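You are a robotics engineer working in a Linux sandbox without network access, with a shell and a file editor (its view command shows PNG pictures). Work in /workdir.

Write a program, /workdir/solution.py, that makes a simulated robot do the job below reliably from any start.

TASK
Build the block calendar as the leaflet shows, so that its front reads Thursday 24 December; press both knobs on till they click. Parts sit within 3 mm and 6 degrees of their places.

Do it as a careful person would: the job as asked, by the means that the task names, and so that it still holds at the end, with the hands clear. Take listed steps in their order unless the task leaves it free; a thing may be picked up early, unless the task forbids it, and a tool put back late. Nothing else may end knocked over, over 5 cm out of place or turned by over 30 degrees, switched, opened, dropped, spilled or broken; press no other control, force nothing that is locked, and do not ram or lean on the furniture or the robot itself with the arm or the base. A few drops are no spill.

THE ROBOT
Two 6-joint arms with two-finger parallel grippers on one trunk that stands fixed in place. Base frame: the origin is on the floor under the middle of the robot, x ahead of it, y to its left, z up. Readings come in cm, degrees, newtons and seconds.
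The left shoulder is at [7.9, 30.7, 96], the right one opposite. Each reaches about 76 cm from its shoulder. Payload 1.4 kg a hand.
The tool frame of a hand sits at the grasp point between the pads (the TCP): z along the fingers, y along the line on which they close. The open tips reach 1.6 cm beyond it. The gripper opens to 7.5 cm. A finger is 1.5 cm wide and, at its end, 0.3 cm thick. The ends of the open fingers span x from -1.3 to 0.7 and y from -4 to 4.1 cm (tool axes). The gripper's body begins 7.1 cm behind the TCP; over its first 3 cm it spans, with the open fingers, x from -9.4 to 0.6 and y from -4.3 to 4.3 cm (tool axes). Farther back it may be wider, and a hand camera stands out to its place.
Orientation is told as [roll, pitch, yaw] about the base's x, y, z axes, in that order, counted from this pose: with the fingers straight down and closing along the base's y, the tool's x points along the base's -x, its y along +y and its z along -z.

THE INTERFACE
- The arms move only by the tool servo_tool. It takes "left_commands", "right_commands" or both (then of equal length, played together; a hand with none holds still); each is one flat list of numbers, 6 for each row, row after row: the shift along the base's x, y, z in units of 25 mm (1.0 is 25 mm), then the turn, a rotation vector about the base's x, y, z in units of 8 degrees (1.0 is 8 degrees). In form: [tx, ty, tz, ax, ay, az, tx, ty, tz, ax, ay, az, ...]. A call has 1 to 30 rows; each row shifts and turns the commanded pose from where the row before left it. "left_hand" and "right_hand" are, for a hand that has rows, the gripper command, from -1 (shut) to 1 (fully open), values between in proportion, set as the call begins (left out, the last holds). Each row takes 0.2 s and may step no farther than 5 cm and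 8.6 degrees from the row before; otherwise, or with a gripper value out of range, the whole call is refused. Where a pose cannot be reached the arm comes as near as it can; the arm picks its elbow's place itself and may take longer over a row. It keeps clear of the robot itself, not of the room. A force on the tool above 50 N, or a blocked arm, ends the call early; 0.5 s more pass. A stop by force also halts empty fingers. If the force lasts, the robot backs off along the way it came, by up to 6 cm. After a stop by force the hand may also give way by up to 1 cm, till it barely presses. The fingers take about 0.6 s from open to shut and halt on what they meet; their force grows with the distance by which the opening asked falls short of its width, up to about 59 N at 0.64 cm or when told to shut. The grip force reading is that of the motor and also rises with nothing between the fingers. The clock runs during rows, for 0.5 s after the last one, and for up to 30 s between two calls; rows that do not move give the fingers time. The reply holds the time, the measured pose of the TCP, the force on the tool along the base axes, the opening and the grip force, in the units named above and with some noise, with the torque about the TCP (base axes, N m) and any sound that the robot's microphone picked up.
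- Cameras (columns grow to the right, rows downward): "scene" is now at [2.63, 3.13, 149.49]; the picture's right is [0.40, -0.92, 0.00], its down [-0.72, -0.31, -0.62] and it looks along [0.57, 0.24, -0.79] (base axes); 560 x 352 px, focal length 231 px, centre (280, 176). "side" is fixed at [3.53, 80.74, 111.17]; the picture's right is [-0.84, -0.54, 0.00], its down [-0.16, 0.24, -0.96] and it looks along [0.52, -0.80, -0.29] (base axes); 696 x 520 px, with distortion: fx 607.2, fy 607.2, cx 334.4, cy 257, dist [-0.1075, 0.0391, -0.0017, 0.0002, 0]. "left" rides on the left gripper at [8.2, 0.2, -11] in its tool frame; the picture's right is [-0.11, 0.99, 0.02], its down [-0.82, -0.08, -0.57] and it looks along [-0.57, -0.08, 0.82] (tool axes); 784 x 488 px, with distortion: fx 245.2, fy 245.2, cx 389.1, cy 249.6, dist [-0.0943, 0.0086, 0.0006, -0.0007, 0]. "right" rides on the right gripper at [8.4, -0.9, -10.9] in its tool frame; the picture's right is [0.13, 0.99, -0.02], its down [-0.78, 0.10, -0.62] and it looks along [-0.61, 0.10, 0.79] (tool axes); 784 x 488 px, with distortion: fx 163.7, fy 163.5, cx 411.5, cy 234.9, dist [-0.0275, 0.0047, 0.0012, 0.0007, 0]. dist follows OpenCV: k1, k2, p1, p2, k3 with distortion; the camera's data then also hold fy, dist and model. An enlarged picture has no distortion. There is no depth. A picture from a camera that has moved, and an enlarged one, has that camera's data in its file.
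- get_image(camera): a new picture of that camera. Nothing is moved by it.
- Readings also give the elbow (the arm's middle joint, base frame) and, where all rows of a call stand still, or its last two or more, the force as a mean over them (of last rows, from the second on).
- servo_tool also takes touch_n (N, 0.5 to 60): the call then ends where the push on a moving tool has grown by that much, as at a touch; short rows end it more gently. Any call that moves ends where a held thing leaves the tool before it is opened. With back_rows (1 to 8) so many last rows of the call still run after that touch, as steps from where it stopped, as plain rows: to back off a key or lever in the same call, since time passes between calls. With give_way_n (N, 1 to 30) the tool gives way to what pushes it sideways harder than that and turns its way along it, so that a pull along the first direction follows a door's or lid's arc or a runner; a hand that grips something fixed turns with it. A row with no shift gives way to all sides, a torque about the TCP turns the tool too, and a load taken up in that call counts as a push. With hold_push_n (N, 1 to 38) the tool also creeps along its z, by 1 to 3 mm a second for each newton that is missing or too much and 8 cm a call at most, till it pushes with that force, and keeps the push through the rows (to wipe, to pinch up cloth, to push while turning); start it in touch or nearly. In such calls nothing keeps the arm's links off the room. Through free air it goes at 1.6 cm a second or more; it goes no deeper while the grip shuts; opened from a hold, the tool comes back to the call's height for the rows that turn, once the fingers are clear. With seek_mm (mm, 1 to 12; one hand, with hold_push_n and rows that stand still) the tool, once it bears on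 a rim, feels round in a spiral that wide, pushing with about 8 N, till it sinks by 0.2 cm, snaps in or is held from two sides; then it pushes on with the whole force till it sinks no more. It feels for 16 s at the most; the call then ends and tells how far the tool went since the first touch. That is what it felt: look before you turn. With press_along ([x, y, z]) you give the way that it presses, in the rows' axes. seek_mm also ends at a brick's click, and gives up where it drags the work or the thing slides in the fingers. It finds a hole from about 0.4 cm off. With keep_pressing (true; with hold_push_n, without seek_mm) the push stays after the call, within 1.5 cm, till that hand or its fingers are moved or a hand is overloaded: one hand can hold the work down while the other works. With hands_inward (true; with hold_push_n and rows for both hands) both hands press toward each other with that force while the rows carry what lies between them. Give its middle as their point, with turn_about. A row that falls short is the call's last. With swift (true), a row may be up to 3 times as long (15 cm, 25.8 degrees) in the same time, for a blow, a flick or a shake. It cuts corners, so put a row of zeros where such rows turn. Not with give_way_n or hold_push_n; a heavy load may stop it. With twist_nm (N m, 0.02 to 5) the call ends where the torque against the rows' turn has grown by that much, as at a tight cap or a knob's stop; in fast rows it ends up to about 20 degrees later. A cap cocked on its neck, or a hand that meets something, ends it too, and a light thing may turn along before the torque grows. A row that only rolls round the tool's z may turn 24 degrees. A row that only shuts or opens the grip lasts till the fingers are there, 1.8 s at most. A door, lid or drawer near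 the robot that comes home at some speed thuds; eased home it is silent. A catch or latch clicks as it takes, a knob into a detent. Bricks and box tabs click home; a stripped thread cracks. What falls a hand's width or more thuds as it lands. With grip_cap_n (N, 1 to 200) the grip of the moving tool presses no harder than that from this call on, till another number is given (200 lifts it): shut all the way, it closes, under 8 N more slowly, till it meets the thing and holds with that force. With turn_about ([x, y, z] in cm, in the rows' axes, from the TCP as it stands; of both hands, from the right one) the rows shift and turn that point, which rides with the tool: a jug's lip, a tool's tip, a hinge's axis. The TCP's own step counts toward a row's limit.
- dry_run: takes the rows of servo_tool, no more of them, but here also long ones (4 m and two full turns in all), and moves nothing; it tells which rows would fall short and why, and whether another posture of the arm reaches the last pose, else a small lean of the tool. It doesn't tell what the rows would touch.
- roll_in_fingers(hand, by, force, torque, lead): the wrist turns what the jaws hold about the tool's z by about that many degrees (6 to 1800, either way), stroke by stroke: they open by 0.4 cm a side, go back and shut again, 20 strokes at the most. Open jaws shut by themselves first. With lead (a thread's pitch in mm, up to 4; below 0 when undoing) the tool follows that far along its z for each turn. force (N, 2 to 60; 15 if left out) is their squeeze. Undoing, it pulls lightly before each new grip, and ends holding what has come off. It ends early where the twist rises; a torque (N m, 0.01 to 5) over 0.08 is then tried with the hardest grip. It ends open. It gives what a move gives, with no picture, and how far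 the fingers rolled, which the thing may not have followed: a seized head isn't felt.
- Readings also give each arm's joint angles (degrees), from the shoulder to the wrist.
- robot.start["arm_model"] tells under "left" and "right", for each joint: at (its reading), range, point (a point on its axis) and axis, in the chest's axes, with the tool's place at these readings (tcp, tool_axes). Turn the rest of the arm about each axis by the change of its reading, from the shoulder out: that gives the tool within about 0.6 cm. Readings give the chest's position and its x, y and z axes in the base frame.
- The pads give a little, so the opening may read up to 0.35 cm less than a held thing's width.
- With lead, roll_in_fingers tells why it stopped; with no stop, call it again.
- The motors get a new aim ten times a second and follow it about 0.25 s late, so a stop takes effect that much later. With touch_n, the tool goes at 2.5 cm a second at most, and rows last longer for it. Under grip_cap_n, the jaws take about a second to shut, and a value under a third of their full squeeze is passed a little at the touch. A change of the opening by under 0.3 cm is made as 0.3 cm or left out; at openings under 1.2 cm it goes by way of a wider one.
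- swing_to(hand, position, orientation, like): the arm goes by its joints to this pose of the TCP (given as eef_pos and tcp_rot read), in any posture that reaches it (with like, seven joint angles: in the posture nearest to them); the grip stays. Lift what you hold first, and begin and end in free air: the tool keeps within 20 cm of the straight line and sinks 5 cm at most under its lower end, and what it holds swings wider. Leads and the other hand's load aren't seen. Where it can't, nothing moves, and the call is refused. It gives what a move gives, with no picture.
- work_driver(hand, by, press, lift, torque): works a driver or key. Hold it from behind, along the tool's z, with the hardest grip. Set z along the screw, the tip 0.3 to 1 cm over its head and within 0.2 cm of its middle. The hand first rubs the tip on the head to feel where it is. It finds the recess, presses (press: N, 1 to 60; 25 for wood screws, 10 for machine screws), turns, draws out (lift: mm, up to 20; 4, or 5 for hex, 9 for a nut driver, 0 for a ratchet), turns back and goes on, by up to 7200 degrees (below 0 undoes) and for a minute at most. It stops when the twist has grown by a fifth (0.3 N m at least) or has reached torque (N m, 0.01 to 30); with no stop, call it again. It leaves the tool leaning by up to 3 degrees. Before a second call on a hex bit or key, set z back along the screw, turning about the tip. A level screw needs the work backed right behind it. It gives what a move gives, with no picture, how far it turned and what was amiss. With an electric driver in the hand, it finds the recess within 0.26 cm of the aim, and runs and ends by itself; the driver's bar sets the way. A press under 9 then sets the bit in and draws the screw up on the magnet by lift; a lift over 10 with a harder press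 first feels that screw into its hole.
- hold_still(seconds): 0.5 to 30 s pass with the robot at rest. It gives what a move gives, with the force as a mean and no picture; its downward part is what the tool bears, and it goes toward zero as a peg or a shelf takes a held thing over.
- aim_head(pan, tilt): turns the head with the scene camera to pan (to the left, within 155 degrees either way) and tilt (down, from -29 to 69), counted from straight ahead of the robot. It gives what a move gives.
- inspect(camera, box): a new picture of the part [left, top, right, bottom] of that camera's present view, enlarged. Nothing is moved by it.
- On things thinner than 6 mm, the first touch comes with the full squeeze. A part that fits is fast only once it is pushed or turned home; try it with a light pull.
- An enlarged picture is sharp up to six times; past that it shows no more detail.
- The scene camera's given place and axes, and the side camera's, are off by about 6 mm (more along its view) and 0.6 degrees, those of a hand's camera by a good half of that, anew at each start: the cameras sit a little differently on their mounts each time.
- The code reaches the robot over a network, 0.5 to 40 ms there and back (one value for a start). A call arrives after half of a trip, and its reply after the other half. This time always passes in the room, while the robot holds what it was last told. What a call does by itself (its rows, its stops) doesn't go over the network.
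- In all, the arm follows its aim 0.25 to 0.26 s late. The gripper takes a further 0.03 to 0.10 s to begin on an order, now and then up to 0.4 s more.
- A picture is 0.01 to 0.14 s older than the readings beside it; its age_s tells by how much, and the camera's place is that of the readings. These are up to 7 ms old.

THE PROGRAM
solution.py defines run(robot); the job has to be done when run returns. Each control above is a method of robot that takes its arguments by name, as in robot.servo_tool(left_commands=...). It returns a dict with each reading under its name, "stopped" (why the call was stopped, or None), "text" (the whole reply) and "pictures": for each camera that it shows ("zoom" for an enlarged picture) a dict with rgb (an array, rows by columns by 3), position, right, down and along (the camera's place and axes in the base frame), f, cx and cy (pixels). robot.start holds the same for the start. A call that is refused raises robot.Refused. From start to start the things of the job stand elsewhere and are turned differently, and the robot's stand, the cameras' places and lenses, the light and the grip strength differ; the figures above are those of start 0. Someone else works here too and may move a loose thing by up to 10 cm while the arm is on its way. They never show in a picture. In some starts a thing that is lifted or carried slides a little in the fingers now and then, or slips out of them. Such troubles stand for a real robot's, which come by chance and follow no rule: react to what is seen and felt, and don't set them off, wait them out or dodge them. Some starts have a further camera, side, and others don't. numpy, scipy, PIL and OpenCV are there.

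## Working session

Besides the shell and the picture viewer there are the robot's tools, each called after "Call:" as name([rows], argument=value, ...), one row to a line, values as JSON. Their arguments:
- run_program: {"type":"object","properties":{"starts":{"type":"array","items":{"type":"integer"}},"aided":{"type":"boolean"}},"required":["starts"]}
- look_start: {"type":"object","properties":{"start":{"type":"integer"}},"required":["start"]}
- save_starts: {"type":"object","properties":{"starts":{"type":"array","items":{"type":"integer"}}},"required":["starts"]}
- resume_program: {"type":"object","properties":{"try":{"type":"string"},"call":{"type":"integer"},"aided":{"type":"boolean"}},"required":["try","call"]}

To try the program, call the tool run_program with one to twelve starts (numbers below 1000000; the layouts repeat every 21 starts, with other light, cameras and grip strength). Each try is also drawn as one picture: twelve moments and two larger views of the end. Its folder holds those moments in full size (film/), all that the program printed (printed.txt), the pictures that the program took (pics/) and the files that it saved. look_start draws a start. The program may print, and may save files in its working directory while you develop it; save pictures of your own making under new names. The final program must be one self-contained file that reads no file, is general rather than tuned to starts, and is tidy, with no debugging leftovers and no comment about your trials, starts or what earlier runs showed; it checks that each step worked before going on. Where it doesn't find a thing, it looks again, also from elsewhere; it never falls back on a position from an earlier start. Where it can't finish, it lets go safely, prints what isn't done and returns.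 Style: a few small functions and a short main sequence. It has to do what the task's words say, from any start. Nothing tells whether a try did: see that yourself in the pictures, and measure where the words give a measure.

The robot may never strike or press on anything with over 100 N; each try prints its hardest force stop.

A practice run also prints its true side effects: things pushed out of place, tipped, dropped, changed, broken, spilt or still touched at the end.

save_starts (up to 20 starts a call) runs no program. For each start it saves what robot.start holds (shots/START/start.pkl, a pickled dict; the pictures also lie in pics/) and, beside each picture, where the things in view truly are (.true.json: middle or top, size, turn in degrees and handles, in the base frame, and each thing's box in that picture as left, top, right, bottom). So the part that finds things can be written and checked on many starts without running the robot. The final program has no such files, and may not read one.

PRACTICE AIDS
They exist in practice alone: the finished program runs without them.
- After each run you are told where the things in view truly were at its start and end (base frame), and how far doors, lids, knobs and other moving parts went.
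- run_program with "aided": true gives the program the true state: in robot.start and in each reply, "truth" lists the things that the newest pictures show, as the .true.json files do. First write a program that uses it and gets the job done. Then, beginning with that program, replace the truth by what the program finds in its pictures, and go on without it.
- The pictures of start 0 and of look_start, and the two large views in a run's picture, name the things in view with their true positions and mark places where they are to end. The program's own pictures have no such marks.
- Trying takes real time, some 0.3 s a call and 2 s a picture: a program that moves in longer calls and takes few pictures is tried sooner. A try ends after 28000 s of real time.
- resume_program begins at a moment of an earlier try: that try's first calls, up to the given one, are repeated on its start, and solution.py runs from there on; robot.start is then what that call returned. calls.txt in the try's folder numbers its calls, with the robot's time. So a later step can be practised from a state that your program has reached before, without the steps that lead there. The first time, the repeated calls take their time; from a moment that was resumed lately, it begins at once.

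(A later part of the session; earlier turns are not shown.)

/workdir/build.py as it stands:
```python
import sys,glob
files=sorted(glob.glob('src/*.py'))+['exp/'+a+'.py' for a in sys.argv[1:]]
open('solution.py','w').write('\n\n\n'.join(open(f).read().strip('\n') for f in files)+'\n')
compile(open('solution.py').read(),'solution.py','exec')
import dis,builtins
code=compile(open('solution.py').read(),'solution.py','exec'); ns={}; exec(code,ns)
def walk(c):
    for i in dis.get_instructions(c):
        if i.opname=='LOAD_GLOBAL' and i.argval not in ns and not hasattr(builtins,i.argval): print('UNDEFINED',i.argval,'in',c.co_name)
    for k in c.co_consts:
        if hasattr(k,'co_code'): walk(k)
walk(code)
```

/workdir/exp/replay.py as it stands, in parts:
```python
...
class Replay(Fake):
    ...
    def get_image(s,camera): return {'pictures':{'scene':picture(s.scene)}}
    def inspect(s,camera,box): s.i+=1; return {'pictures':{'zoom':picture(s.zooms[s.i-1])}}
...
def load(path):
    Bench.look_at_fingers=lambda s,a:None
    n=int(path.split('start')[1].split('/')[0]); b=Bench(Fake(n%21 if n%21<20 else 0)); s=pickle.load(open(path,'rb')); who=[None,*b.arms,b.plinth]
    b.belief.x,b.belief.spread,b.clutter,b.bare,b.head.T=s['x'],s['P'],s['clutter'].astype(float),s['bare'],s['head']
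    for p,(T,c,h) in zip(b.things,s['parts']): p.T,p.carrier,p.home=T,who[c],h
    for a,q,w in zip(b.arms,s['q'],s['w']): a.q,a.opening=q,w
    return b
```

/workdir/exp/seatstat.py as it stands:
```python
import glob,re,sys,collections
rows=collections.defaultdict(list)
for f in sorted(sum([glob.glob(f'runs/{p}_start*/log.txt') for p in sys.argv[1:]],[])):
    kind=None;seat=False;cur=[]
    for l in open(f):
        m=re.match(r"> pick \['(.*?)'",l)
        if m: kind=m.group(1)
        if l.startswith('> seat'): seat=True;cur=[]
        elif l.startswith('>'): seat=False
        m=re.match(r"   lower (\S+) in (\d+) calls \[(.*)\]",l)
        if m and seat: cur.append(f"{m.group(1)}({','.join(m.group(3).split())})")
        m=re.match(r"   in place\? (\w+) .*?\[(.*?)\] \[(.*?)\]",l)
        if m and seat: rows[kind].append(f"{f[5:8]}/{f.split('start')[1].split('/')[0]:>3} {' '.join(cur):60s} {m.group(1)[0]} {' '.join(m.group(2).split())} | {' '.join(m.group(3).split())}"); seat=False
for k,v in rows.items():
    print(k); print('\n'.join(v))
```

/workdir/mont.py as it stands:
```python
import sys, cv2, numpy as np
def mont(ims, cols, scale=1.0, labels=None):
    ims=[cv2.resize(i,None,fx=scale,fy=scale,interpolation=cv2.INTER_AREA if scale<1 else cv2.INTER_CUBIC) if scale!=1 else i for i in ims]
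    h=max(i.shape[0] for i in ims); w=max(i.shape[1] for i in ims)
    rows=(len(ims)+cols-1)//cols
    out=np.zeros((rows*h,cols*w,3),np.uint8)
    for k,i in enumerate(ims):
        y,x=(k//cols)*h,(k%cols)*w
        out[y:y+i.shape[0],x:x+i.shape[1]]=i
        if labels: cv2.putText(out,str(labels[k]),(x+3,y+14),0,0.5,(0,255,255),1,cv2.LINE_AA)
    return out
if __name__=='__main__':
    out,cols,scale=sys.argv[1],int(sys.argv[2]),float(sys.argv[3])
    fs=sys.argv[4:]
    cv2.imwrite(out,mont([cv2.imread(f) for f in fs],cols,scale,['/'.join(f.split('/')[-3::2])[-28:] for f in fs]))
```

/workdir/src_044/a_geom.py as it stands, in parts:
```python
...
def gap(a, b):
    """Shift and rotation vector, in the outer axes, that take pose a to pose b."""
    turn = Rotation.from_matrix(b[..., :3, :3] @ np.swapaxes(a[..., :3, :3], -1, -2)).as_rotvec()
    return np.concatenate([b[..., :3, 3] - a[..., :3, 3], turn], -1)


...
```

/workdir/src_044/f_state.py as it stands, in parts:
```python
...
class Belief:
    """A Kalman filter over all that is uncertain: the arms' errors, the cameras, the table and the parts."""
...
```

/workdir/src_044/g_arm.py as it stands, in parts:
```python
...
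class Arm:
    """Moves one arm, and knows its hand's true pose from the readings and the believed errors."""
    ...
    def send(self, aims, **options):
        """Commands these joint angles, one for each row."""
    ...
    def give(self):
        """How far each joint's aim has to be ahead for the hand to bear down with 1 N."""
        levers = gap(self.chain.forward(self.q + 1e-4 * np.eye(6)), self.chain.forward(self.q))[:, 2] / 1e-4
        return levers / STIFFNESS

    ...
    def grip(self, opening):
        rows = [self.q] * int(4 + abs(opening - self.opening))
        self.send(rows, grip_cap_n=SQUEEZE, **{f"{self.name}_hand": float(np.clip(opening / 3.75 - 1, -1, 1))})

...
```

Call:
run_program(starts=[20,61,62,63,64,65,66,67,68,69,70,71])

```text
start 20: the program ran to its end; ended at 1045 s after 1105 calls; force stops 0; side effects: none; picture: runs/044_start20/film.png
truly, at the start (base frame, cm): calendar plinth middle [46.7, 14.5, 74.4], turned -57.0 degrees; red number cube middle [39.6, 0.9, 75.2], turned -31.0 degrees; green number cube middle [21.7, 42.3, 75.2], turned -128.0 degrees; weekday bar middle [33.0, 37.2, 74.1], turned 136.0 degrees; month bar middle [51.1, -6.5, 74.1], turned -55.0 degrees; side post middle [56.8, 15.3, 77.2], turned 48.0 degrees; side post middle [46.6, 28.4, 77.2], turned -55.0 degrees; top rail middle [28.5, 5.4, 73.8], turned 120.0 degrees; red knob middle [35.8, 24.1, 73.9], turned 68.0 degrees; red knob middle [46.6, 0.8, 73.9], turned -175.0 degrees; spray bottle middle [26.4, 63.7, 86.5], turned 176.0 degrees; post holder middle [52.1, 40.5, 74.1], turned -44.0 degrees; paperback middle [52.0, 58.1, 81.9], turned -147.0 degrees
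truly, at the end (base frame, cm): calendar plinth middle [31.5, -9.2, 74.4], turned -150.0 degrees; red number cube middle [34.2, -9.3, 77.7], turned -150.0 degrees; green number cube middle [30.2, -11.5, 77.7], turned -150.0 degrees; weekday bar middle [30.1, -6.7, 74.5], turned -150.0 degrees; month bar middle [32.2, -10.3, 82.6], turned -150.0 degrees; side post middle [37.2, -7.6, 78.5], turned 30.0 degrees; side post middle [27.3, -13.3, 78.5], turned 30.0 degrees; top rail middle [32.3, -10.4, 81.1], turned 30.0 degrees; red knob middle [27.3, -13.3, 82.7], turned 44.0 degrees; red knob middle [37.2, -7.6, 82.7], turned 1.0 degrees; spray bottle middle [26.4, 63.7, 86.5], turned 176.0 degrees
Setback: the green cube does not go home
The calendar reads Thursday 24 December.

start 61: the program ran to its end; ended at 1091 s after 1062 calls; force stops 0; side effects: none; picture: runs/044_start61/film.png
truly, at the start (base frame, cm): calendar plinth middle [62.1, 2.9, 74.6], turned -167.0 degrees; red number cube middle [51.9, -14.2, 75.4], turned -84.0 degrees; green number cube middle [47.9, 1.7, 75.4], turned 39.0 degrees; weekday bar middle [41.4, -0.6, 74.4], turned -90.0 degrees; month bar middle [61.9, -32.3, 74.4], turned -72.0 degrees; side post middle [54.4, 17.6, 77.1], turned -28.0 degrees; side post middle [43.1, 35.1, 77.1], turned 84.0 degrees; top rail middle [68.0, -11.3, 74.1], turned -72.0 degrees; red knob middle [35.1, -19.1, 74.2], turned -155.0 degrees; red knob middle [42.6, -13.9, 74.2], turned -91.0 degrees; spray bottle middle [42.2, -38.4, 86.9], turned 178.0 degrees; post holder middle [59.1, 25.9, 74.4], turned -47.0 degrees
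truly, at the end (base frame, cm): calendar plinth middle [32.4, -0.5, 74.6], turned 89.0 degrees; red number cube middle [31.1, -2.5, 77.5], turned 89.0 degrees; green number cube middle [31.1, 1.6, 77.5], turned 89.0 degrees; weekday bar middle [34.9, -0.6, 74.7], turned 89.0 degrees; month bar middle [31.1, -0.3, 81.9], turned 89.0 degrees; side post middle [31.1, -5.5, 78.2], turned -91.0 degrees; side post middle [31.2, 4.5, 78.2], turned -91.0 degrees; top rail middle [31.1, -0.5, 80.5], turned -91.0 degrees; red knob middle [31.1, -5.5, 82.0], turned -82.0 degrees; red knob middle [31.2, 4.5, 82.0], turned -72.0 degrees; spray bottle middle [42.2, -38.4, 86.9], turned 178.0 degrees
Setback: the plinth does not lie as it did
Setback: the left arm does not reach
The calendar reads Thursday 24 December.

start 62: the program ran to its end; ended at 1065 s after 1158 calls; force stops 0; side effects: none; picture: runs/044_start62/film.png
truly, at the start (base frame, cm): calendar plinth middle [46.7, 14.5, 74.4], turned -57.0 degrees; red number cube middle [39.6, 0.9, 75.2], turned -31.0 degrees; green number cube middle [21.7, 42.3, 75.2], turned -128.0 degrees; weekday bar middle [33.0, 37.2, 74.1], turned 136.0 degrees; month bar middle [51.1, -6.5, 74.1], turned -55.0 degrees; side post middle [56.8, 15.3, 77.2], turned 48.0 degrees; side post middle [46.6, 28.3, 77.2], turned -56.0 degrees; top rail middle [28.5, 5.4, 73.8], turned 120.0 degrees; red knob middle [35.8, 24.1, 73.9], turned 68.0 degrees; red knob middle [46.6, 0.8, 73.9], turned -175.0 degrees; post holder middle [52.1, 40.4, 74.1], turned -44.0 degrees; spray bottle middle [26.4, 63.7, 86.5], turned 176.0 degrees; paperback middle [52.0, 58.1, 81.9], turned -147.0 degrees
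truly, at the end (base frame, cm): calendar plinth middle [31.8, -9.4, 74.4], turned -149.0 degrees; red number cube middle [34.5, -9.5, 77.7], turned -149.0 degrees; green number cube middle [30.6, -11.8, 77.7], turned -149.0 degrees; weekday bar middle [30.3, -6.9, 74.5], turned -149.0 degrees; month bar middle [32.6, -10.7, 82.6], turned -149.0 degrees; side post middle [27.6, -13.5, 78.5], turned -149.0 degrees; side post middle [37.5, -7.6, 78.5], turned -149.0 degrees; top rail middle [32.6, -10.6, 81.1], turned 31.0 degrees; red knob middle [37.5, -7.6, 82.7], turned 32.0 degrees; red knob middle [27.6, -13.5, 82.7], turned 30.0 degrees; spray bottle middle [26.4, 63.7, 86.5], turned 176.0 degrees
Setback: the post does not go home
Setback: the green cube does not go home
The calendar reads Thursday 24 December.

start 63: the program ran to its end; ended at 876 s after 865 calls; force stops 0; side effects: cal knob0 is still touched; picture: runs/044_start63/film.png
truly, at the start (base frame, cm): calendar plinth middle [59.7, 24.1, 74.9], turned 115.0 degrees; red number cube middle [47.6, 6.3, 75.7], turned -80.0 degrees; green number cube middle [35.1, 33.4, 75.7], turned -30.0 degrees; weekday bar middle [54.5, -1.2, 74.7], turned -104.0 degrees; month bar middle [38.5, 26.1, 74.7], turned -172.0 degrees; side post middle [47.2, 40.4, 77.4], turned 130.0 degrees; side post middle [48.3, 32.1, 77.4], turned -88.0 degrees; top rail middle [69.1, -11.6, 74.4], turned 179.0 degrees; red knob middle [39.1, 16.5, 74.5], turned 24.0 degrees; red knob middle [45.8, 11.9, 74.5], turned -38.0 degrees; post holder middle [50.8, 47.1, 74.7], turned -39.0 degrees; paperback middle [53.5, 59.5, 82.6], turned -92.0 degrees
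truly, at the end (base frame, cm): calendar plinth middle [35.8, -4.2, 74.9], turned -150.0 degrees; red number cube middle [38.2, -4.3, 77.8], turned -150.0 degrees; green number cube middle [34.7, -6.4, 77.8], turned -150.0 degrees; weekday bar middle [34.6, -2.1, 75.0], turned -150.0 degrees; month bar middle [38.5, 26.1, 74.7], turned -172.0 degrees; side post middle [32.1, -7.8, 78.5], turned 30.0 degrees; side post middle [40.8, -2.8, 78.5], turned -150.0 degrees; top rail middle [36.5, -5.4, 80.8], turned -151.0 degrees; red knob middle [40.7, -3.5, 88.4], turned -167.0 degrees; red knob middle [45.8, 11.9, 74.5], turned -38.0 degrees
Setback: the knob does not go home
Setback: there is no room for the knob
Setback: there is no room for the knob
Setback: there is no room for the knob
Setback: there is no room for the knob
Setback: there is no room for the knob
Setback: there is no room for the knob
Setback: there is no room for the knob
Setback: there is no room for the knob
Setback: there is no room for the knob
Setback: there is no room for the knob
Setback: there is no room for the knob
Setback: there is no room for the knob
Setback: there is no room for the knob
Setback: there is no room for the knob
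Setback: there is no room for the knob
Not done: post, post, rail, knob, knob, month bar.

start 64: the program ran to its end; ended at 922 s after 888 calls; force stops 0; side effects: none; picture: runs/044_start64/film.png
truly, at the start (base frame, cm): 
truly, at the end (base frame, cm): calendar plinth middle [40.7, -18.4, 75.2], turned -75.0 degrees; red number cube middle [41.6, -15.8, 78.5], turned -75.0 degrees; green number cube middle [42.8, -20.3, 78.5], turned -76.0 degrees; weekday bar middle [37.9, -19.2, 75.3], turned -75.0 degrees; month bar middle [42.1, -18.1, 83.6], turned -75.0 degrees; side post middle [43.6, -23.6, 79.3], turned -75.0 degrees; side post middle [40.7, -12.4, 79.3], turned -75.0 degrees; top rail middle [42.1, -18.0, 82.0], turned -75.0 degrees; red knob middle [43.6, -23.6, 83.6], turned 28.0 degrees; red knob middle [40.7, -12.4, 83.6], turned 30.0 degrees
The calendar reads Thursday 24 December.

start 65: the program ran to its end; ended at 899 s after 850 calls; force stops 0; side effects: none; picture: runs/044_start65/film.png
truly, at the start (base frame, cm): 
truly, at the end (base frame, cm): calendar plinth middle [32.4, 6.8, 76.1], turned -30.0 degrees; red number cube middle [31.1, 9.3, 79.3], turned -30.0 degrees; green number cube middle [35.0, 7.0, 79.3], turned -30.0 degrees; weekday bar middle [31.0, 4.3, 76.2], turned -30.0 degrees; month bar middle [33.3, 8.2, 84.3], turned -30.0 degrees; side post middle [28.2, 10.9, 80.1], turned -30.0 degrees; side post middle [38.1, 5.2, 80.1], turned -30.0 degrees; top rail middle [33.2, 8.2, 82.8], turned 150.0 degrees; red knob middle [28.2, 10.9, 84.4], turned 35.0 degrees; red knob middle [38.1, 5.2, 84.4], turned -176.0 degrees; spray bottle middle [15.9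, 62.4, 88.2], turned -22.0 degrees
Setback: the month bar does not lie as it did
The calendar reads Thursday 24 December.

start 66: the program ran to its end; ended at 976 s after 1012 calls; force stops 0; side effects: cal knob1 is still touched; picture: runs/044_start66/film.png
truly, at the start (base frame, cm): calendar plinth middle [49.6, 18.3, 75.2], turned 126.0 degrees; red number cube middle [67.5, 19.6, 75.9], turned -53.0 degrees; green number cube middle [43.6, 3.9, 75.9], turned 103.0 degrees; weekday bar middle [46.0, -12.8, 74.9], turned 63.0 degrees; month bar middle [39.2, 32.8, 74.9], turned -63.0 degrees; side post middle [51.0, 32.2, 77.7], turned 74.0 degrees; side post middle [46.5, 45.2, 77.7], turned 16.0 degrees; top rail middle [70.7, -12.7, 74.6], turned 131.0 degrees; red knob middle [61.3, 17.1, 74.7], turned 98.0 degrees; red knob middle [60.6, -7.7, 74.7], turned -139.0 degrees; paperback middle [27.4, 52.4, 82.8], turned -34.0 degrees; post holder middle [55.1, 44.0, 74.9], turned -51.0 degrees
truly, at the end (base frame, cm): calendar plinth middle [33.1, 3.8, 75.2], turned 120.0 degrees; red number cube middle [33.1, 1.3, 78.1], turned 120.0 degrees; green number cube middle [30.9, 4.9, 78.1], turned 120.0 degrees; weekday bar middle [35.3, 5.1, 75.3], turned 120.0 degrees; month bar middle [39.2, 32.8, 74.9], turned -63.0 degrees; side post middle [34.6, -1.4, 78.8], turned -60.0 degrees; side post middle [29.4, 7.6, 78.8], turned -61.0 degrees; top rail middle [32.0, 3.1, 81.2], turned -61.0 degrees; red knob middle [61.3, 17.1, 74.7], turned 98.0 degrees; red knob middle [34.5, -1.5, 88.2], turned -59.0 degrees; paperback middle [27.4, 52.4, 82.8], turned -34.0 degrees
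Setback: the right arm does not reach
Setback: the right arm does not reach
Setback: stopped in row 8 (right hand): the held thing left the tool; the commanded pose is now the measured one
Setback: the knob does not go home
Setback: there is no room for the knob
Setback: there is no room for the knob
Setback: there is no room for the knob
Setback: there is no room for the knob
Setback: there is no room for the knob
Setback: there is no room for the knob
Setback: there is no room for the knob
Setback: there is no room for the knob
Setback: there is no room for the knob
Setback: there is no room for the knob
Setback: there is no room for the knob
Setback: there is no room for the knob
Setback: there is no room for the knob
Setback: there is no room for the knob
Setback: there is no room for the knob
Not done: knob, knob, month bar.

start 67: the program ran to its end; ended at 812 s after 820 calls; force stops 0; side effects: none; picture: runs/044_start67/film.png
truly, at the start (base frame, cm): 
truly, at the end (base frame, cm): calendar plinth middle [31.1, -6.6, 75.6], turned -151.0 degrees; red number cube middle [33.5, -6.8, 78.6], turned -151.0 degrees; green number cube middle [29.9, -8.8, 78.6], turned -151.0 degrees; weekday bar middle [29.9, -4.3, 75.7], turned -151.0 degrees; month bar middle [31.9, -7.7, 83.2], turned -151.0 degrees; side post middle [27.2, -10.3, 79.4], turned -151.0 degrees; side post middle [36.4, -5.2, 79.4], turned -151.0 degrees; top rail middle [31.8, -7.8, 81.8], turned -151.0 degrees; red knob middle [27.2, -10.3, 83.3], turned 54.0 degrees; red knob middle [36.4, -5.2, 83.3], turned 27.0 degrees
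The calendar reads Thursday 24 December.

start 68: the program ran to its end; ended at 1007 s after 982 calls; force stops 0; side effects: none; picture: runs/044_start68/film.png
truly, at the start (base frame, cm): calendar plinth middle [50.4, -20.6, 75.5], turned -58.0 degrees; red number cube middle [45.4, -3.2, 76.3], turned -40.0 degrees; green number cube middle [59.6, 15.6, 76.3], turned -61.0 degrees; weekday bar middle [28.8, 15.0, 75.2], turned 83.0 degrees; month bar middle [61.7, -14.5, 75.2], turned -73.0 degrees; side post middle [54.6, 28.4, 78.1], turned 38.0 degrees; side post middle [33.6, 36.0, 78.1], turned 10.0 degrees; top rail middle [70.2, -5.9, 74.9], turned 172.0 degrees; red knob middle [51.9, 23.1, 75.1], turned 21.0 degrees; red knob middle [56.9, 2.5, 75.1], turned -66.0 degrees; post holder middle [40.2, 35.1, 76.8], turned -91.0 degrees; paperback middle [66.9, -41.9, 83.1], turned -102.0 degrees
truly, at the end (base frame, cm): calendar plinth middle [31.5, 0.0, 75.5], turned -150.0 degrees; red number cube middle [34.1, -0.1, 78.5], turned -150.0 degrees; green number cube middle [30.3, -2.3, 78.5], turned -150.0 degrees; weekday bar middle [30.2, 2.3, 75.6], turned -150.0 degrees; month bar middle [32.3, -1.2, 83.1], turned -150.0 degrees; side post middle [27.6, -3.8, 79.3], turned -150.0 degrees; side post middle [36.7, 1.5, 79.3], turned 30.0 degrees; top rail middle [32.2, -1.1, 81.7], turned -150.0 degrees; red knob middle [27.6, -3.8, 83.2], turned 105.0 degrees; red knob middle [36.7, 1.5, 83.2], turned 106.0 degrees
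The calendar reads Thursday 24 December.

start 69: the program ran to its end; ended at 994 s after 1020 calls; force stops 0; side effects: none; picture: runs/044_start69/film.png
truly, at the start (base frame, cm): calendar plinth middle [40.8, 22.6, 74.7], turned -70.0 degrees; red number cube middle [48.4, -22.5, 75.4], turned -114.0 degrees; green number cube middle [45.4, 6.6, 75.4], turned 39.0 degrees; weekday bar middle [49.0, -32.1, 74.4], turned -109.0 degrees; month bar middle [67.1, 13.0, 74.4], turned -85.0 degrees; side post middle [63.7, 23.2, 77.2], turned 161.0 degrees; side post middle [61.3, -12.1, 77.2], turned -41.0 degrees; top rail middle [37.0, -16.3, 74.2], turned 45.0 degrees; red knob middle [51.9, -12.2, 74.3], turned -116.0 degrees; red knob middle [38.3, -2.4, 74.3], turned 87.0 degrees; paperback middle [63.8, -50.2, 82.4], turned -68.0 degrees; post holder middle [59.9, 6.6, 74.4], turned -84.0 degrees
truly, at the end (base frame, cm): calendar plinth middle [32.8, 7.5, 74.7], turned -45.0 degrees; red number cube middle [32.2, 9.9, 77.6], turned -45.0 degrees; green number cube middle [35.1, 7.0, 77.6], turned -45.0 degrees; weekday bar middle [31.0, 5.7, 74.8], turned -45.0 degrees; month bar middle [33.8, 8.6, 82.0], turned -45.0 degrees; side post middle [37.2, 4.9, 78.3], turned 135.0 degrees; side post middle [30.1, 12.0, 78.3], turned -45.0 degrees; top rail middle [33.7, 8.5, 80.6], turned -45.0 degrees; red knob middle [37.2, 4.9, 82.0], turned -35.0 degrees; red knob middle [30.1, 12.0, 82.0], turned 79.0 degrees
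The calendar reads Thursday 24 December.

start 70: the program ran to its end; ended at 1143 s after 1175 calls; force stops 0; side effects: none; picture: runs/044_start70/film.png
truly, at the start (base frame, cm): calendar plinth middle [57.7, 18.1, 74.9], turned -106.0 degrees; red number cube middle [49.8, 2.6, 75.6], turned -96.0 degrees; green number cube middle [48.2, 25.4, 75.6], turned -1.0 degrees; weekday bar middle [36.0, 39.9, 74.6], turned -160.0 degrees; month bar middle [38.9, 3.0, 74.6], turned -137.0 degrees; side post middle [46.3, 31.4, 77.3], turned -179.0 degrees; side post middle [42.8, 17.6, 77.3], turned 122.0 degrees; top rail middle [54.5, -10.1, 74.3], turned 161.0 degrees; red knob middle [44.7, -12.1, 74.4], turned 3.0 degrees; red knob middle [58.3, 28.0, 74.4], turned -1.0 degrees; post holder middle [57.9, 44.4, 74.6], turned -96.0 degrees
truly, at the end (base frame, cm): calendar plinth middle [27.3, 0.3, 74.9], turned 91.0 degrees; red number cube middle [26.0, -1.7, 77.7], turned 91.0 degrees; green number cube middle [26.0, 2.3, 77.7], turned 91.0 degrees; weekday bar middle [29.8, 0.4, 75.0], turned 91.0 degrees; month bar middle [25.9, 0.4, 82.1], turned 91.0 degrees; side post middle [26.0, -4.7, 78.4], turned 91.0 degrees; side post middle [25.9, 5.3, 78.4], turned 90.0 degrees; top rail middle [26.0, 0.4, 80.7], turned -89.0 degrees; red knob middle [26.0, -4.7, 82.1], turned -135.0 degrees; red knob middle [25.9, 5.3, 82.1], turned -101.0 degrees
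Setback: stopped in row 8 (right hand): the held thing left the tool; the commanded pose is now the measured one
Setback: the green cube does not go home
The calendar reads Thursday 24 December.

start 71: the program ran to its end; ended at 912 s after 911 calls; force stops 0; side effects: none; picture: runs/044_start71/film.png
truly, at the start (base frame, cm): calendar plinth middle [42.7, -3.3, 74.3], turned 164.0 degrees; red number cube middle [63.1, -13.8, 75.1], turned -101.0 degrees; green number cube middle [57.0, 33.8, 75.1], turned -19.0 degrees; weekday bar middle [49.2, -13.6, 74.1], turned 50.0 degrees; month bar middle [66.1, 8.4, 74.1], turned 170.0 degrees; side post middle [71.0, 32.2, 76.9], turned 36.0 degrees; side post middle [57.5, 3.3, 76.9], turned 27.0 degrees; top rail middle [57.7, -24.1, 73.8], turned -79.0 degrees; red knob middle [34.0, -10.8, 73.9], turned -88.0 degrees; red knob middle [39.5, 13.7, 73.9], turned -83.0 degrees; paperback middle [50.2, 52.7, 82.0], turned 64.0 degrees; post holder middle [68.1, 21.9, 74.1], turned -92.0 degrees; spray bottle middle [51.6, -48.4, 86.6], turned 169.0 degrees
truly, at the end (base frame, cm): calendar plinth middle [33.6, 3.5, 74.3], turned -45.0 degrees; red number cube middle [33.0, 5.9, 77.3], turned -45.0 degrees; green number cube middle [36.1, 3.0, 77.3], turned -45.0 degrees; weekday bar middle [31.8, 1.7, 74.4], turned -45.0 degrees; month bar middle [34.7, 4.4, 81.8], turned -45.0 degrees; side post middle [38.2, 0.8, 78.0], turned -45.0 degrees; side post middle [30.8, 8.1, 78.0], turned 135.0 degrees; top rail middle [34.6, 4.5, 80.4], turned 135.0 degrees; red knob middle [30.8, 8.1, 81.9], turned -125.0 degrees; red knob middle [38.2, 0.8, 81.9], turned -170.0 degrees
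Setback: the month bar does not lie as it did
The calendar reads Thursday 24 December.
```

```bash
cd /workdir; grep -c "does not go home" runs/043_*/log.txt runs/039_*/log.txt | grep -v ":0"; python3 exp/seatstat.py 043 | tail -15; ls runs/044_start63 | head; sed -n 1,3p runs/044_start63/calls.txt | cut -c1-400; wc -l runs/044_start63/calls.txt; sed -n 740,865p runs/044_start63/calls.txt | cut -c1-150
```

```text
runs/039_start42/log.txt:1
runs/039_start46/log.txt:1
043/ 60 0.01(0.01,0.1)                                               T -0.01 -0.01 -0.03 | 0.1 0. 0.
043/ 60 0.06(-0.01,0.06)                                             T -0.03 -0.08 -0.02 | 0.6 0.1 -0.
month bar
043/ 48 -0.16(0.04,0.13)                                             T -0.03 0.13 0.12 | 0.2 -1.3 -0.1
043/ 49 0.02(0.,0.)                                                  T -0.01 -0.05 0.07 | 0.1 -0.1 0.1
043/ 50 -0.02(0.07,-0.02)                                            T 0.05 -0. 0.08 | -0.2 -1.3 -0.2
043/ 51 -0.03(-0.11,-0.04)                                           T 0.14 0.01 0.13 | 0.7 -0.5 -0.
043/ 53 -0.05(0.03,-0.09)                                            T 0.1 -0.02 0.11 | 0. -0.9 0.2
043/ 54 -0.06(-0.12,-0.11)                                           T 0.01 -0.02 0.11 | -1.4 -0.3 0.
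043/ 55 -0.12(0.06,-0.07)                                            T 0.01 -0.06 0.12 | -0.1 -1.5 -0.1
043/ 56 -0.04(0.03,-0.16)                                            T 0.09 -0.1 0.04 | 0. 0.1 -0.1
043/ 57 0.10(-0.03,0.03)                                             T -0.08 0.03 0.08 | -0.7 1.9 -0.3
043/ 58 0.01(0.1,0.01)                                               T -0.07 -0.06 0.01 | -0.7 0.2 0.8
043/ 59 0.02(0.02,-0.1)                                              T -0.04 -0. 0.14 | 0.1 -0.7 0.1
043/ 60 0.03(0.01,0.04)                                              T -0.05 0.05 0.14 | 0.6 -1. 0.
calls.txt
film
film.png
pics
printed.txt
solution.py
1 1.1 s aim_head
2 2.2 s hold_still
3 2.2 s get_image
865 runs/044_start63/calls.txt
740 723.3 s servo_tool
741 725.1 s servo_tool
742 726.4 s servo_tool
743 726.5 s inspect
744 727.5 s servo_tool
745 727.5 s inspect
746 728.5 s servo_tool
747 729.2 s servo_tool
748 730.0 s servo_tool
749 730.7 s servo_tool
750 731.5 s servo_tool
751 732.2 s servo_tool
752 733.0 s servo_tool
753 733.7 s servo_tool
754 734.9 s servo_tool
755 736.0 s servo_tool
756 737.1 s servo_tool
757 738.3 s servo_tool
758 739.4 s servo_tool
759 740.6 s servo_tool
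760 741.7 s servo_tool
761 742.9 s servo_tool
762 744.0 s servo_tool
763 745.1 s servo_tool
764 746.3 s servo_tool
765 747.4 s servo_tool
766 748.6 s servo_tool
767 750.3 s servo_tool
768 751.7 s servo_tool
769 751.7 s inspect
770 752.7 s servo_tool
771 752.8 s inspect
772 753.8 s servo_tool
773 754.5 s servo_tool
774 755.3 s servo_tool
775 756.1 s servo_tool
776 756.9 s servo_tool
777 757.6 s servo_tool
778 758.8 s servo_tool
779 759.9 s servo_tool
780 761.0 s servo_tool
781 762.2 s servo_tool
782 763.3 s servo_tool
783 764.5 s servo_tool
784 765.6 s servo_tool
785 766.7 s servo_tool
786 767.9 s servo_tool
787 769.0 s servo_tool
788 770.2 s servo_tool
789 771.3 s servo_tool
790 772.5 s servo_tool
791 773.6 s servo_tool
792 775.3 s servo_tool
793 776.5 s servo_tool
794 777.2 s servo_tool
795 777.2 s inspect
796 778.3 s servo_tool
797 779.1 s servo_tool
798 779.1 s inspect
799 780.1 s servo_tool
800 780.9 s servo_tool
801 781.6 s servo_tool
802 782.4 s servo_tool
803 783.1 s servo_tool
804 783.9 s servo_tool
805 785.0 s servo_tool
806 786.2 s servo_tool
807 787.3 s servo_tool
808 788.5 s servo_tool
809 789.6 s servo_tool
810 790.7 s servo_tool
811 791.9 s servo_tool
812 793.0 s servo_tool
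813 794.3 s servo_tool
814 795.4 s servo_tool
815 796.5 s servo_tool
816 797.7 s servo_tool
817 798.8 s servo_tool
818 800.6 s servo_tool
819 801.7 s servo_tool
820 803.3 s hold_still
821 804.8 s hold_still
822 806.3 s servo_tool
823 807.9 s servo_tool
824 809.6 s hold_still
825 811.2 s hold_still
826 812.7 s servo_tool
827 814.5 s hold_still
828 816.0 s hold_still
829 817.6 s servo_tool
830 819.4 s hold_still
831 821.0 s hold_still
832 822.5 s servo_tool
833 824.3 s hold_still
834 825.8 s hold_still
835 827.4 s servo_tool
836 829.2 s hold_still
837 830.7 s hold_still
838 832.2 s servo_tool
839 834.0 s hold_still
840 835.5 s hold_still
841 837.1 s servo_tool
842 838.9 s hold_still
843 840.4 s hold_still
844 842.0 s servo_tool
845 843.8 s hold_still
846 845.3 s hold_still
847 846.9 s servo_tool
848 848.8 s hold_still
849 850.3 s hold_still
850 851.8 s servo_tool
851 853.6 s hold_still
852 855.1 s hold_still
853 856.7 s servo_tool
854 858.5 s hold_still
855 860.1 s hold_still
856 861.6 s servo_tool
857 863.5 s hold_still
858 865.0 s hold_still
859 866.5 s servo_tool
860 868.4 s hold_still
861 869.9 s hold_still
862 871.5 s servo_tool
863 873.3 s hold_still
864 874.8 s hold_still
865 876.4 s servo_tool
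```

```bash
cd /workdir && rm -f tmp/*.png; a=$(ls runs/044_start63/pics/*zoom.png | sort -t/ -k4 -n | tail -9 | head -9); b=$(ls runs/044_start66/pics/*zoom.png | sort -t/ -k4 -n | tail -3); echo $a $b; python3 mont.py tmp/a.png 3 0.7 $a $b; ls exp; cat exp/seatstat.py
```

```text
runs/044_start63/pics/718_zoom.png runs/044_start63/pics/741_zoom.png runs/044_start63/pics/766_zoom.png runs/044_start63/pics/791_zoom.png runs/044_start63/pics/793_zoom.png runs/044_start63/pics/818_zoom.png runs/044_start63/pics/820_zoom.png runs/044_start63/pics/844_zoom.png runs/044_start63/pics/847_zoom.png runs/044_start66/pics/951_zoom.png runs/044_start66/pics/974_zoom.png runs/044_start66/pics/998_zoom.png
aided.py
arm0.py
close0.py
dev.py
drop.py
dry0.py
dry1.py
dry2.py
ends.py
fake.py
far.py
fine0.py
flip.py
flip2.py
flips.py
fric.py
g1.py
g2.py
k1.py
k2.py
m1.py
m2.py
m3.py
majstat.py
map.py
models0.py
p1.py
p2.py
p3.py
p4.py
p5.py
park0.py
press0.py
put_glyphs.py
r1.py
recstat.py
replay.py
s1.py
s2.py
s3.py
s4.py
s5.py
seatstat.py
settle.py
survey0.py
t1.py
t2.py
t3.py
t4.py
tiles.py
why.py
import glob,re,sys,collections
rows=collections.defaultdict(list)
for f in sorted(sum([glob.glob(f'runs/{p}_start*/log.txt') for p in sys.argv[1:]],[])):
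    kind=None;seat=False;cur=[]
    for l in open(f):
        m=re.match(r"> pick \['(.*?)'",l)
        if m: kind=m.group(1)
        if l.startswith('> seat'): seat=True;cur=[]
        elif l.startswith('>'): seat=False
        m=re.match(r"   lower (\S+) in (\d+) calls \[(.*)\]",l)
        if m and seat: cur.append(f"{m.group(1)}({','.join(m.group(3).split())})")
        m=re.match(r"   in place\? (\w+) .*?\[(.*?)\] \[(.*?)\]",l)
        if m and seat: rows[kind].append(f"{f[5:8]}/{f.split('start')[1].split('/')[0]:>3} {' '.join(cur):60s} {m.group(1)[0]} {' '.join(m.group(2).split())} | {' '.join(m.group(3).split())}"); seat=False
for k,v in rows.items():
    print(k); print('\n'.join(v))
```

View /workdir/tmp/a.png

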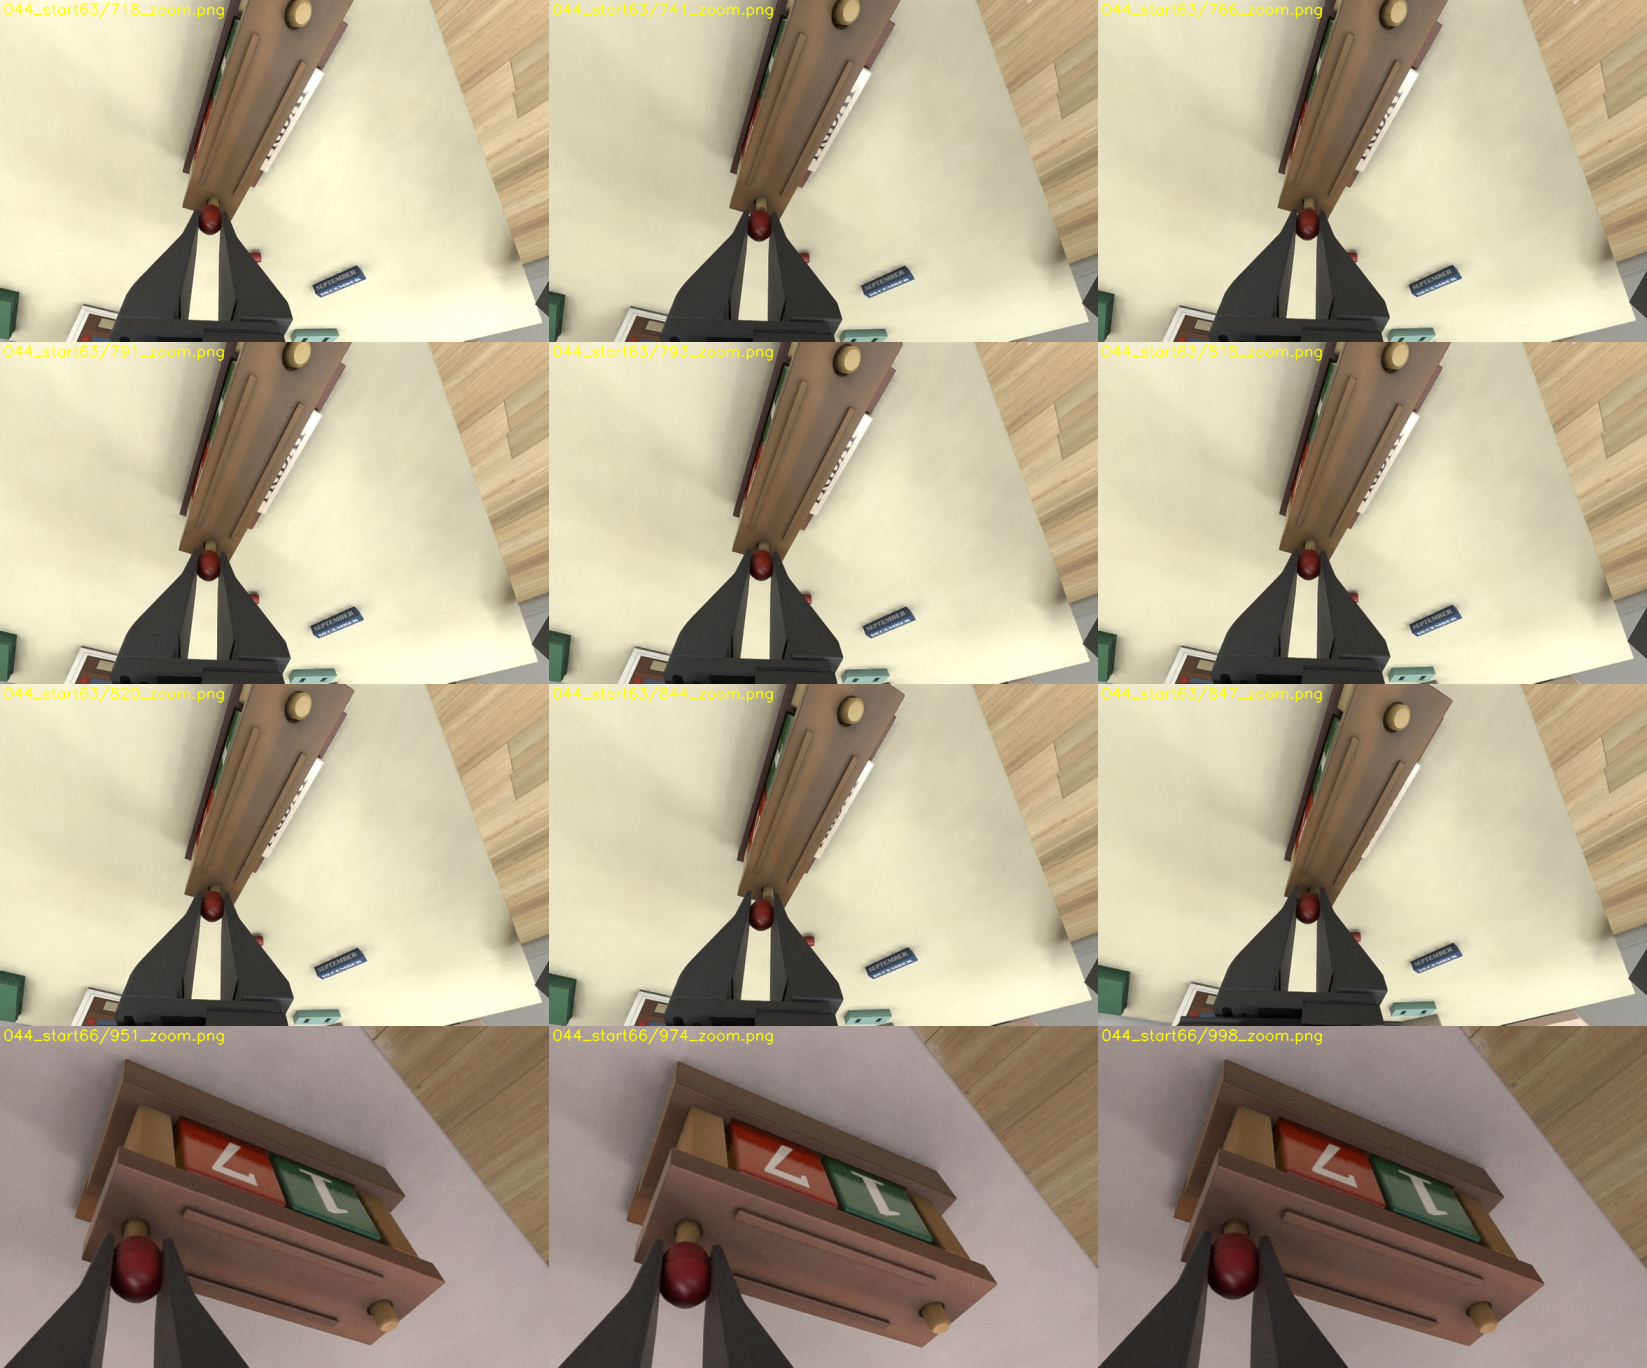

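```bash
cd /workdir && cat exp/press0.py; python3 - <<'EOF'
for n in (63,66):
    L=[l.split() for l in open(f'/workdir/runs/044_start{n}/calls.txt')]
    t=[float(l[1]) for l in L]; out=[]; i=1
    while i<len(L):
        j=i
        while j<len(L) and L[j][3]=='servo_tool' and 1.05<t[j]-t[j-1]<1.25: j+=1
        if j-i>=6: out.append((L[i][0],j-i))
        i=max(j,i+1)
    print(n,out)
EOF
for d in runs/043_start* runs/039_start*; do for c in $(grep "snap\|click" $d/log.txt | awk '{print $2}'); do echo -n "$(basename $d) "; grep "^$((c-1)) " $d/moves.txt; done; done
```

```text
import pickle
np.set_printoptions(precision=2, suppress=True, linewidth=200)
def run(robot):
    robot.start.setdefault('arm_model',pickle.load(open('/workdir/shots/14/start.pkl','rb'))['arm_model'])
    robot.start['pictures']=robot.get_image(camera='left')['pictures']
    arm=Arm(robot,Belief(),'left'); T0=arm.read; q0=arm.q; ch=arm.chain
    J=gap(ch.forward(q0),ch.forward(q0+1e-4*np.eye(6))).T/1e-4
    K=np.array([80,150,150,30,30,30])*100.
    print(np.degrees(q0),J[2])
    for F in (3,6,10,14,18,22,26,30,34,20,10,0):
        aim=q0-F*J[2]/K
        t=arm.send([aim]*3)
        print(F,'dq cmd',np.degrees(aim-q0)[1:4],'dq',np.degrees(arm.q-q0)[1:4],gap(T0,arm.read)[:3],arm.force,[l for l in t.split('\n') if not l.startswith(('left', 'right', 'chest', 'head', 'time')) or 'left_mom' in l])
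        if arm.force[2]>38: break
    arm.send([q0]); arm.grip(3)
    robot.inspect(camera='left',box=[250,150,530,325])
63 [('679', 13), ('704', 13), ('729', 12), ('754', 13), ('778', 14), ('805', 8)]
66 [('827', 14), ('856', 12), ('881', 13), ('907', 13), ('930', 13), ('952', 13)]
043_start48 694 l 3 p [30.25 12.09 83.29] F [ 0.5 -0.3  9.2] lead [-0.   2.1  1.4 -1.5  0.3  0. ] w 1.48
043_start48 850 l 3 p [37.18  4.91 83.26] F [-1.2  0.6 14.4] lead [-0.1  3.7  2.6 -0.   0.  -0.1] w 1.48
043_start49 770 r 3 p [26.32 -5.11 83.34] F [ 1.9  1.8 16.9] lead [-0.1  3.7  2.6 -1.  -0.1  0.1] w 1.46
043_start49 890 r 3 p [26.02  4.54 83.05] F [ 0.1  0.2 16.2] lead [0.  4.9 2.9 0.6 0.  0.2] w 1.46
043_start50 635 r 3 p [31.14  7.55 82.89] F [1.1 1.6 8.6] lead [-0.   3.3  1.9  0.6  0.1  0. ] w 1.52
043_start50 754 r 3 p [40.04  2.28 83.07] F [-0.3  0.1  6. ] lead [-0.1  1.4  0.8  0.2 -0.1  0. ] w 1.48
043_start51 622 r 3 p [37.73 -1.04 85.78] F [-0.1  0.4  4.6] lead [-0.1  1.3  0.6  0.1  0.1 -0. ] w 1.7
043_start51 736 r 3 p [27.47 -7.16 85.61] F [ 0.1  1.  11.6] lead [-0.1  2.9  2.3  0.5  0.4 -0.1] w 1.7
043_start53 658 r 3 p [37.74 -4.29 83.73] F [-0.8 -0.2 14.5] lead [-0.   3.9  2.4 -0.5 -0.   0.1] w 1.51
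043_start53 746 r 3 p [ 30.55 -11.76  83.53] F [-0.8 -0.7 15.2] lead [-0.1  3.5  2.1 -2.6  0.3 -0.1] w 1.51
043_start54 683 l 1 p [38.83 -2.21 84.47] F [-0.8  0.7  3. ] lead [ 0.1  0.4  0.4 -0.5  0.1  0.1] w 1.57
043_start54 794 r 1 p [ 31.65 -10.39  84.65] F [-2.9 -1.2  2.4] lead [ 0.1  0.9  0.3 -0.4  0.3  0.3] w 1.57
043_start55 617 r 3 p [24.68 -6.14 84.01] F [0.  0.6 8.6] lead [ 0.   2.2  1.6  0.8  1.5 -0.2] w 1.65
043_start55 709 l 3 p [24.83  5.33 83.88] F [ 0.2 -0.1  8.3] lead [-0.   2.2  1.4 -1.5  0.1 -0. ] w 1.65
043_start56 626 r 3 p [27.86 10.83 85.19] F [-1.6 -2.6  3.1] lead [-0.1  1.4  0.8  0.3 -0.1 -0. ] w 1.55
043_start56 736 r 3 p [35.38  3.24 84.98] F [ 0.1 -0.6  6.1] lead [-0.   2.3  1.3  0.4 -0.   0. ] w 1.55
043_start57 698 l 3 p [50.61 22.89 83.88] F [-2.6  0.7  9.4] lead [ 0.   3.   2.3 -0.3 -1.7 -0.1] w 1.6
043_start57 813 l 3 p [47.47 12.65 83.71] F [ 0.  -0.2 15.6] lead [-0.1  5.1  3.2 -0.3  0.   0. ] w 1.6
043_start58 867 r 3 p [38.9  -0.41 84.57] F [-3.4 -3.  12. ] lead [-0.   4.3  2.4  0.3  0.1 -0. ] w 1.64
043_start58 985 r 3 p [31.19 -8.41 84.33] F [ 1.6  1.8 22.3] lead [-0.1  5.2  3.3 -3.  -0.1  0.1] w 1.64
043_start59 702 l 3 p [29.88 12.23 83.89] F [ 0.6  0.2 20.1] lead [-0.   4.8  2.9 -3.6  0.5 -0.1] w 1.61
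043_start59 817 l 3 p [37.44  4.63 83.77] F [-0.7  0.7 19.3] lead [-0.1  5.9  3.1  0.3 -0.1 -0.1] w 1.59
043_start60 683 r 3 p [36.38 -3.96 83.36] F [ 0.8  0.1 20.6] lead [-0.1  5.7  3.4  0.7  0.1 -0.1] w 1.55
043_start60 775 r 3 p [ 29.1  -11.26  83.43] F [ 1.7  1.7 18.5] lead [-0.1  4.2  2.5 -2.1 -0.  -0.2] w 1.55
039_start22 672 l 3 p [28.09 25.11 84.53] F [-0.3  0.5 14.8] lead [-0.2  2.5  2.2 -1.9 -0.1  0.1] w 1.68
039_start22 758 l 3 p [36.41 16.98 84.24] F [-0.2 -0.3 19.7] lead [-0.1  5.3  3.4 -1.1  0.1 -0. ] w 1.71
039_start29 654 l 3 p [29.06  9.15 83.28] F [-2.3  0.8  3.8] lead [ 0.   0.9  0.5 -0.7  0.   0. ] w 1.5
039_start29 748 r 1 p [37.85  3.66 83.15] F [ 1.7  3.6 -0.2] lead [ 0.   0.2 -0.1 -0.1  0.   0. ] w 1.54
039_start31 573 l 3 p [28.59 10.32 83.27] F [-0.2 -0.1 15.3] lead [ 0.1  3.4  2.2 -2.4 -0.3  0.1] w 1.48
039_start31 667 l 3 p [35.71  3.41 83.06] F [-0.9  0.  12.9] lead [-0.   3.7  2.3 -0.  -0.3  0.1] w 1.48
039_start32 647 r 3 p [36.08 -2.   83.9 ] F [-0.5 -0.7 10.9] lead [-0.2  3.   1.9 -0.3 -0.1 -0.1] w 1.5
039_start32 736 r 3 p [28.81 -9.41 83.95] F [ 1.2  0.9 12.7] lead [-0.   2.8  2.3  0.1  0.1 -0.1] w 1.5
039_start36 658 r 3 p [24.14 -5.78 83.8 ] F [ 0.1  0.7 20.9] lead [-0.   4.3  3.  -0.9 -0.  -0.1] w 1.58
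039_start36 783 r 3 p [24.23  5.09 83.45] F [-0.8 -1.1 19.4] lead [-0.2  5.6  3.3 -0.8  0.1 -0.1] w 1.59
039_start38 687 l 3 p [29.26 11.51 83.93] F [0.3 0.4 8.7] lead [-0.1  2.1  1.3 -1.3  0.3 -0. ] w 1.58
039_start38 799 l 3 p [36.61  4.16 83.67] F [-0.2 -0.4  9.9] lead [ 0.1  2.9  1.8 -0.2  0.  -0. ] w 1.61
039_start42 708 r 3 p [39.4  -2.28 83.3 ] F [-1.5 -0.8 13.2] lead [-0.1  4.2  2.5 -0.5 -0.  -0.1] w 1.44
039_start42 817 r 3 p [30.85 -7.14 83.31] F [-2.  -1.  12.4] lead [-0.   3.2  1.7 -2.1 -0.1 -0. ] w 1.44
039_start43 703 l 3 p [28.43 24.74 84.7 ] F [ 0.9 -0.1  6.2] lead [ 0.1  1.2  0.9 -0.8  0.1  0. ] w 1.72
039_start43 808 l 3 p [36.32 16.61 84.44] F [ 0.2 -0.3  8.9] lead [ 0.1  2.4  1.4 -1.1  0.1 -0.1] w 1.69
039_start44 746 l 3 p [28.85 10.61 85.77] F [-0.7 -0.1 15.5] lead [-0.1  3.4  2.2 -2.9 -0.  -0.1] w 1.68
039_start44 858 l 3 p [36.66  2.89 85.61] F [-0.5 -0.5 20.4] lead [ 0.   6.1  2.9  0.1  0.2 -0.1] w 1.65
039_start45 824 r 3 p [40.99 -2.66 83.84] F [-1.3 -0.7  3. ] lead [ 0.   1.3  0.8 -0.2  0.1 -0.1] w 1.5
039_start45 937 r 3 p [ 35.66 -11.39  83.7 ] F [0.8 0.8 7.6] lead [-0.   1.8  1.2 -0.   0.3 -0. ] w 1.48
039_start46 693 r 3 p [36.57 -5.06 84.39] F [-0.8 -0.2 10.2] lead [-0.   2.9  1.8 -0.8 -0.   0. ] w 1.55
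039_start46 774 r 3 p [ 27.42 -10.37  84.28] F [0.9 1.2 6.6] lead [ 0.   1.5  1.1 -0.4 -0.   0.1] w 1.55
039_start47 734 l 3 p [26.99  4.26 83.21] F [ 1.2 -2.6 30.2] lead [ 0.   7.3  4.7 -4.   1.4 -0.2] w 1.53
039_start47 842 l 3 p [36.26 -1.26 83.95] F [-1.4  0.6 18.7] lead [ 0.   6.1  3.4 -0.1  0.4 -0. ] w 1.53
```

```bash
cd /workdir && cat > exp/press1.py <<'EOF'
import pickle
np.set_printoptions(precision=2, suppress=True, linewidth=200)
def setup(robot):
    name='left' if 1<robot.start['left_grip_width']<1.9 else 'right'
    robot.start.setdefault('arm_model',pickle.load(open('/workdir/shots/14/start.pkl','rb'))['arm_model'])
    robot.start['pictures']=robot.get_image(camera=name)['pictures']
    return Arm(robot,Belief(),name)
def truth(robot,arm):
    r=robot.inspect(camera=arm.name,box=[330,200,470,288]); t=r.get('truth',[])
    rail=[x for x in t if x['name']=='top rail']; k=[x for x in t if x['name']=='red knob' and x['centre'][2]>78]
    return [(np.subtract(x['centre'],rail[0]['centre']),x['tilt']) for x in k] if rail else k
def run(robot):
    arm=setup(robot); T0=arm.read; q0=arm.q; give=arm.give()
    print(arm.name,np.degrees(q0),arm.opening,truth(robot,arm))
    for F in range(4,70,3):
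        arm.send([q0+F*give]*3,grip_cap_n=200)
        print(F,gap(T0,arm.read)[:3],np.degrees(gap(T0,arm.read)[3:]),arm.force,arm.opening,arm.snaps,truth(robot,arm) if F%2==0 or arm.snaps else '')
        if arm.force[2]>45 or arm.snaps: break
    arm.send([q0]); arm.grip(3); print(truth(robot,arm))
EOF
python3 build.py press1
```

```text
(no output)
```

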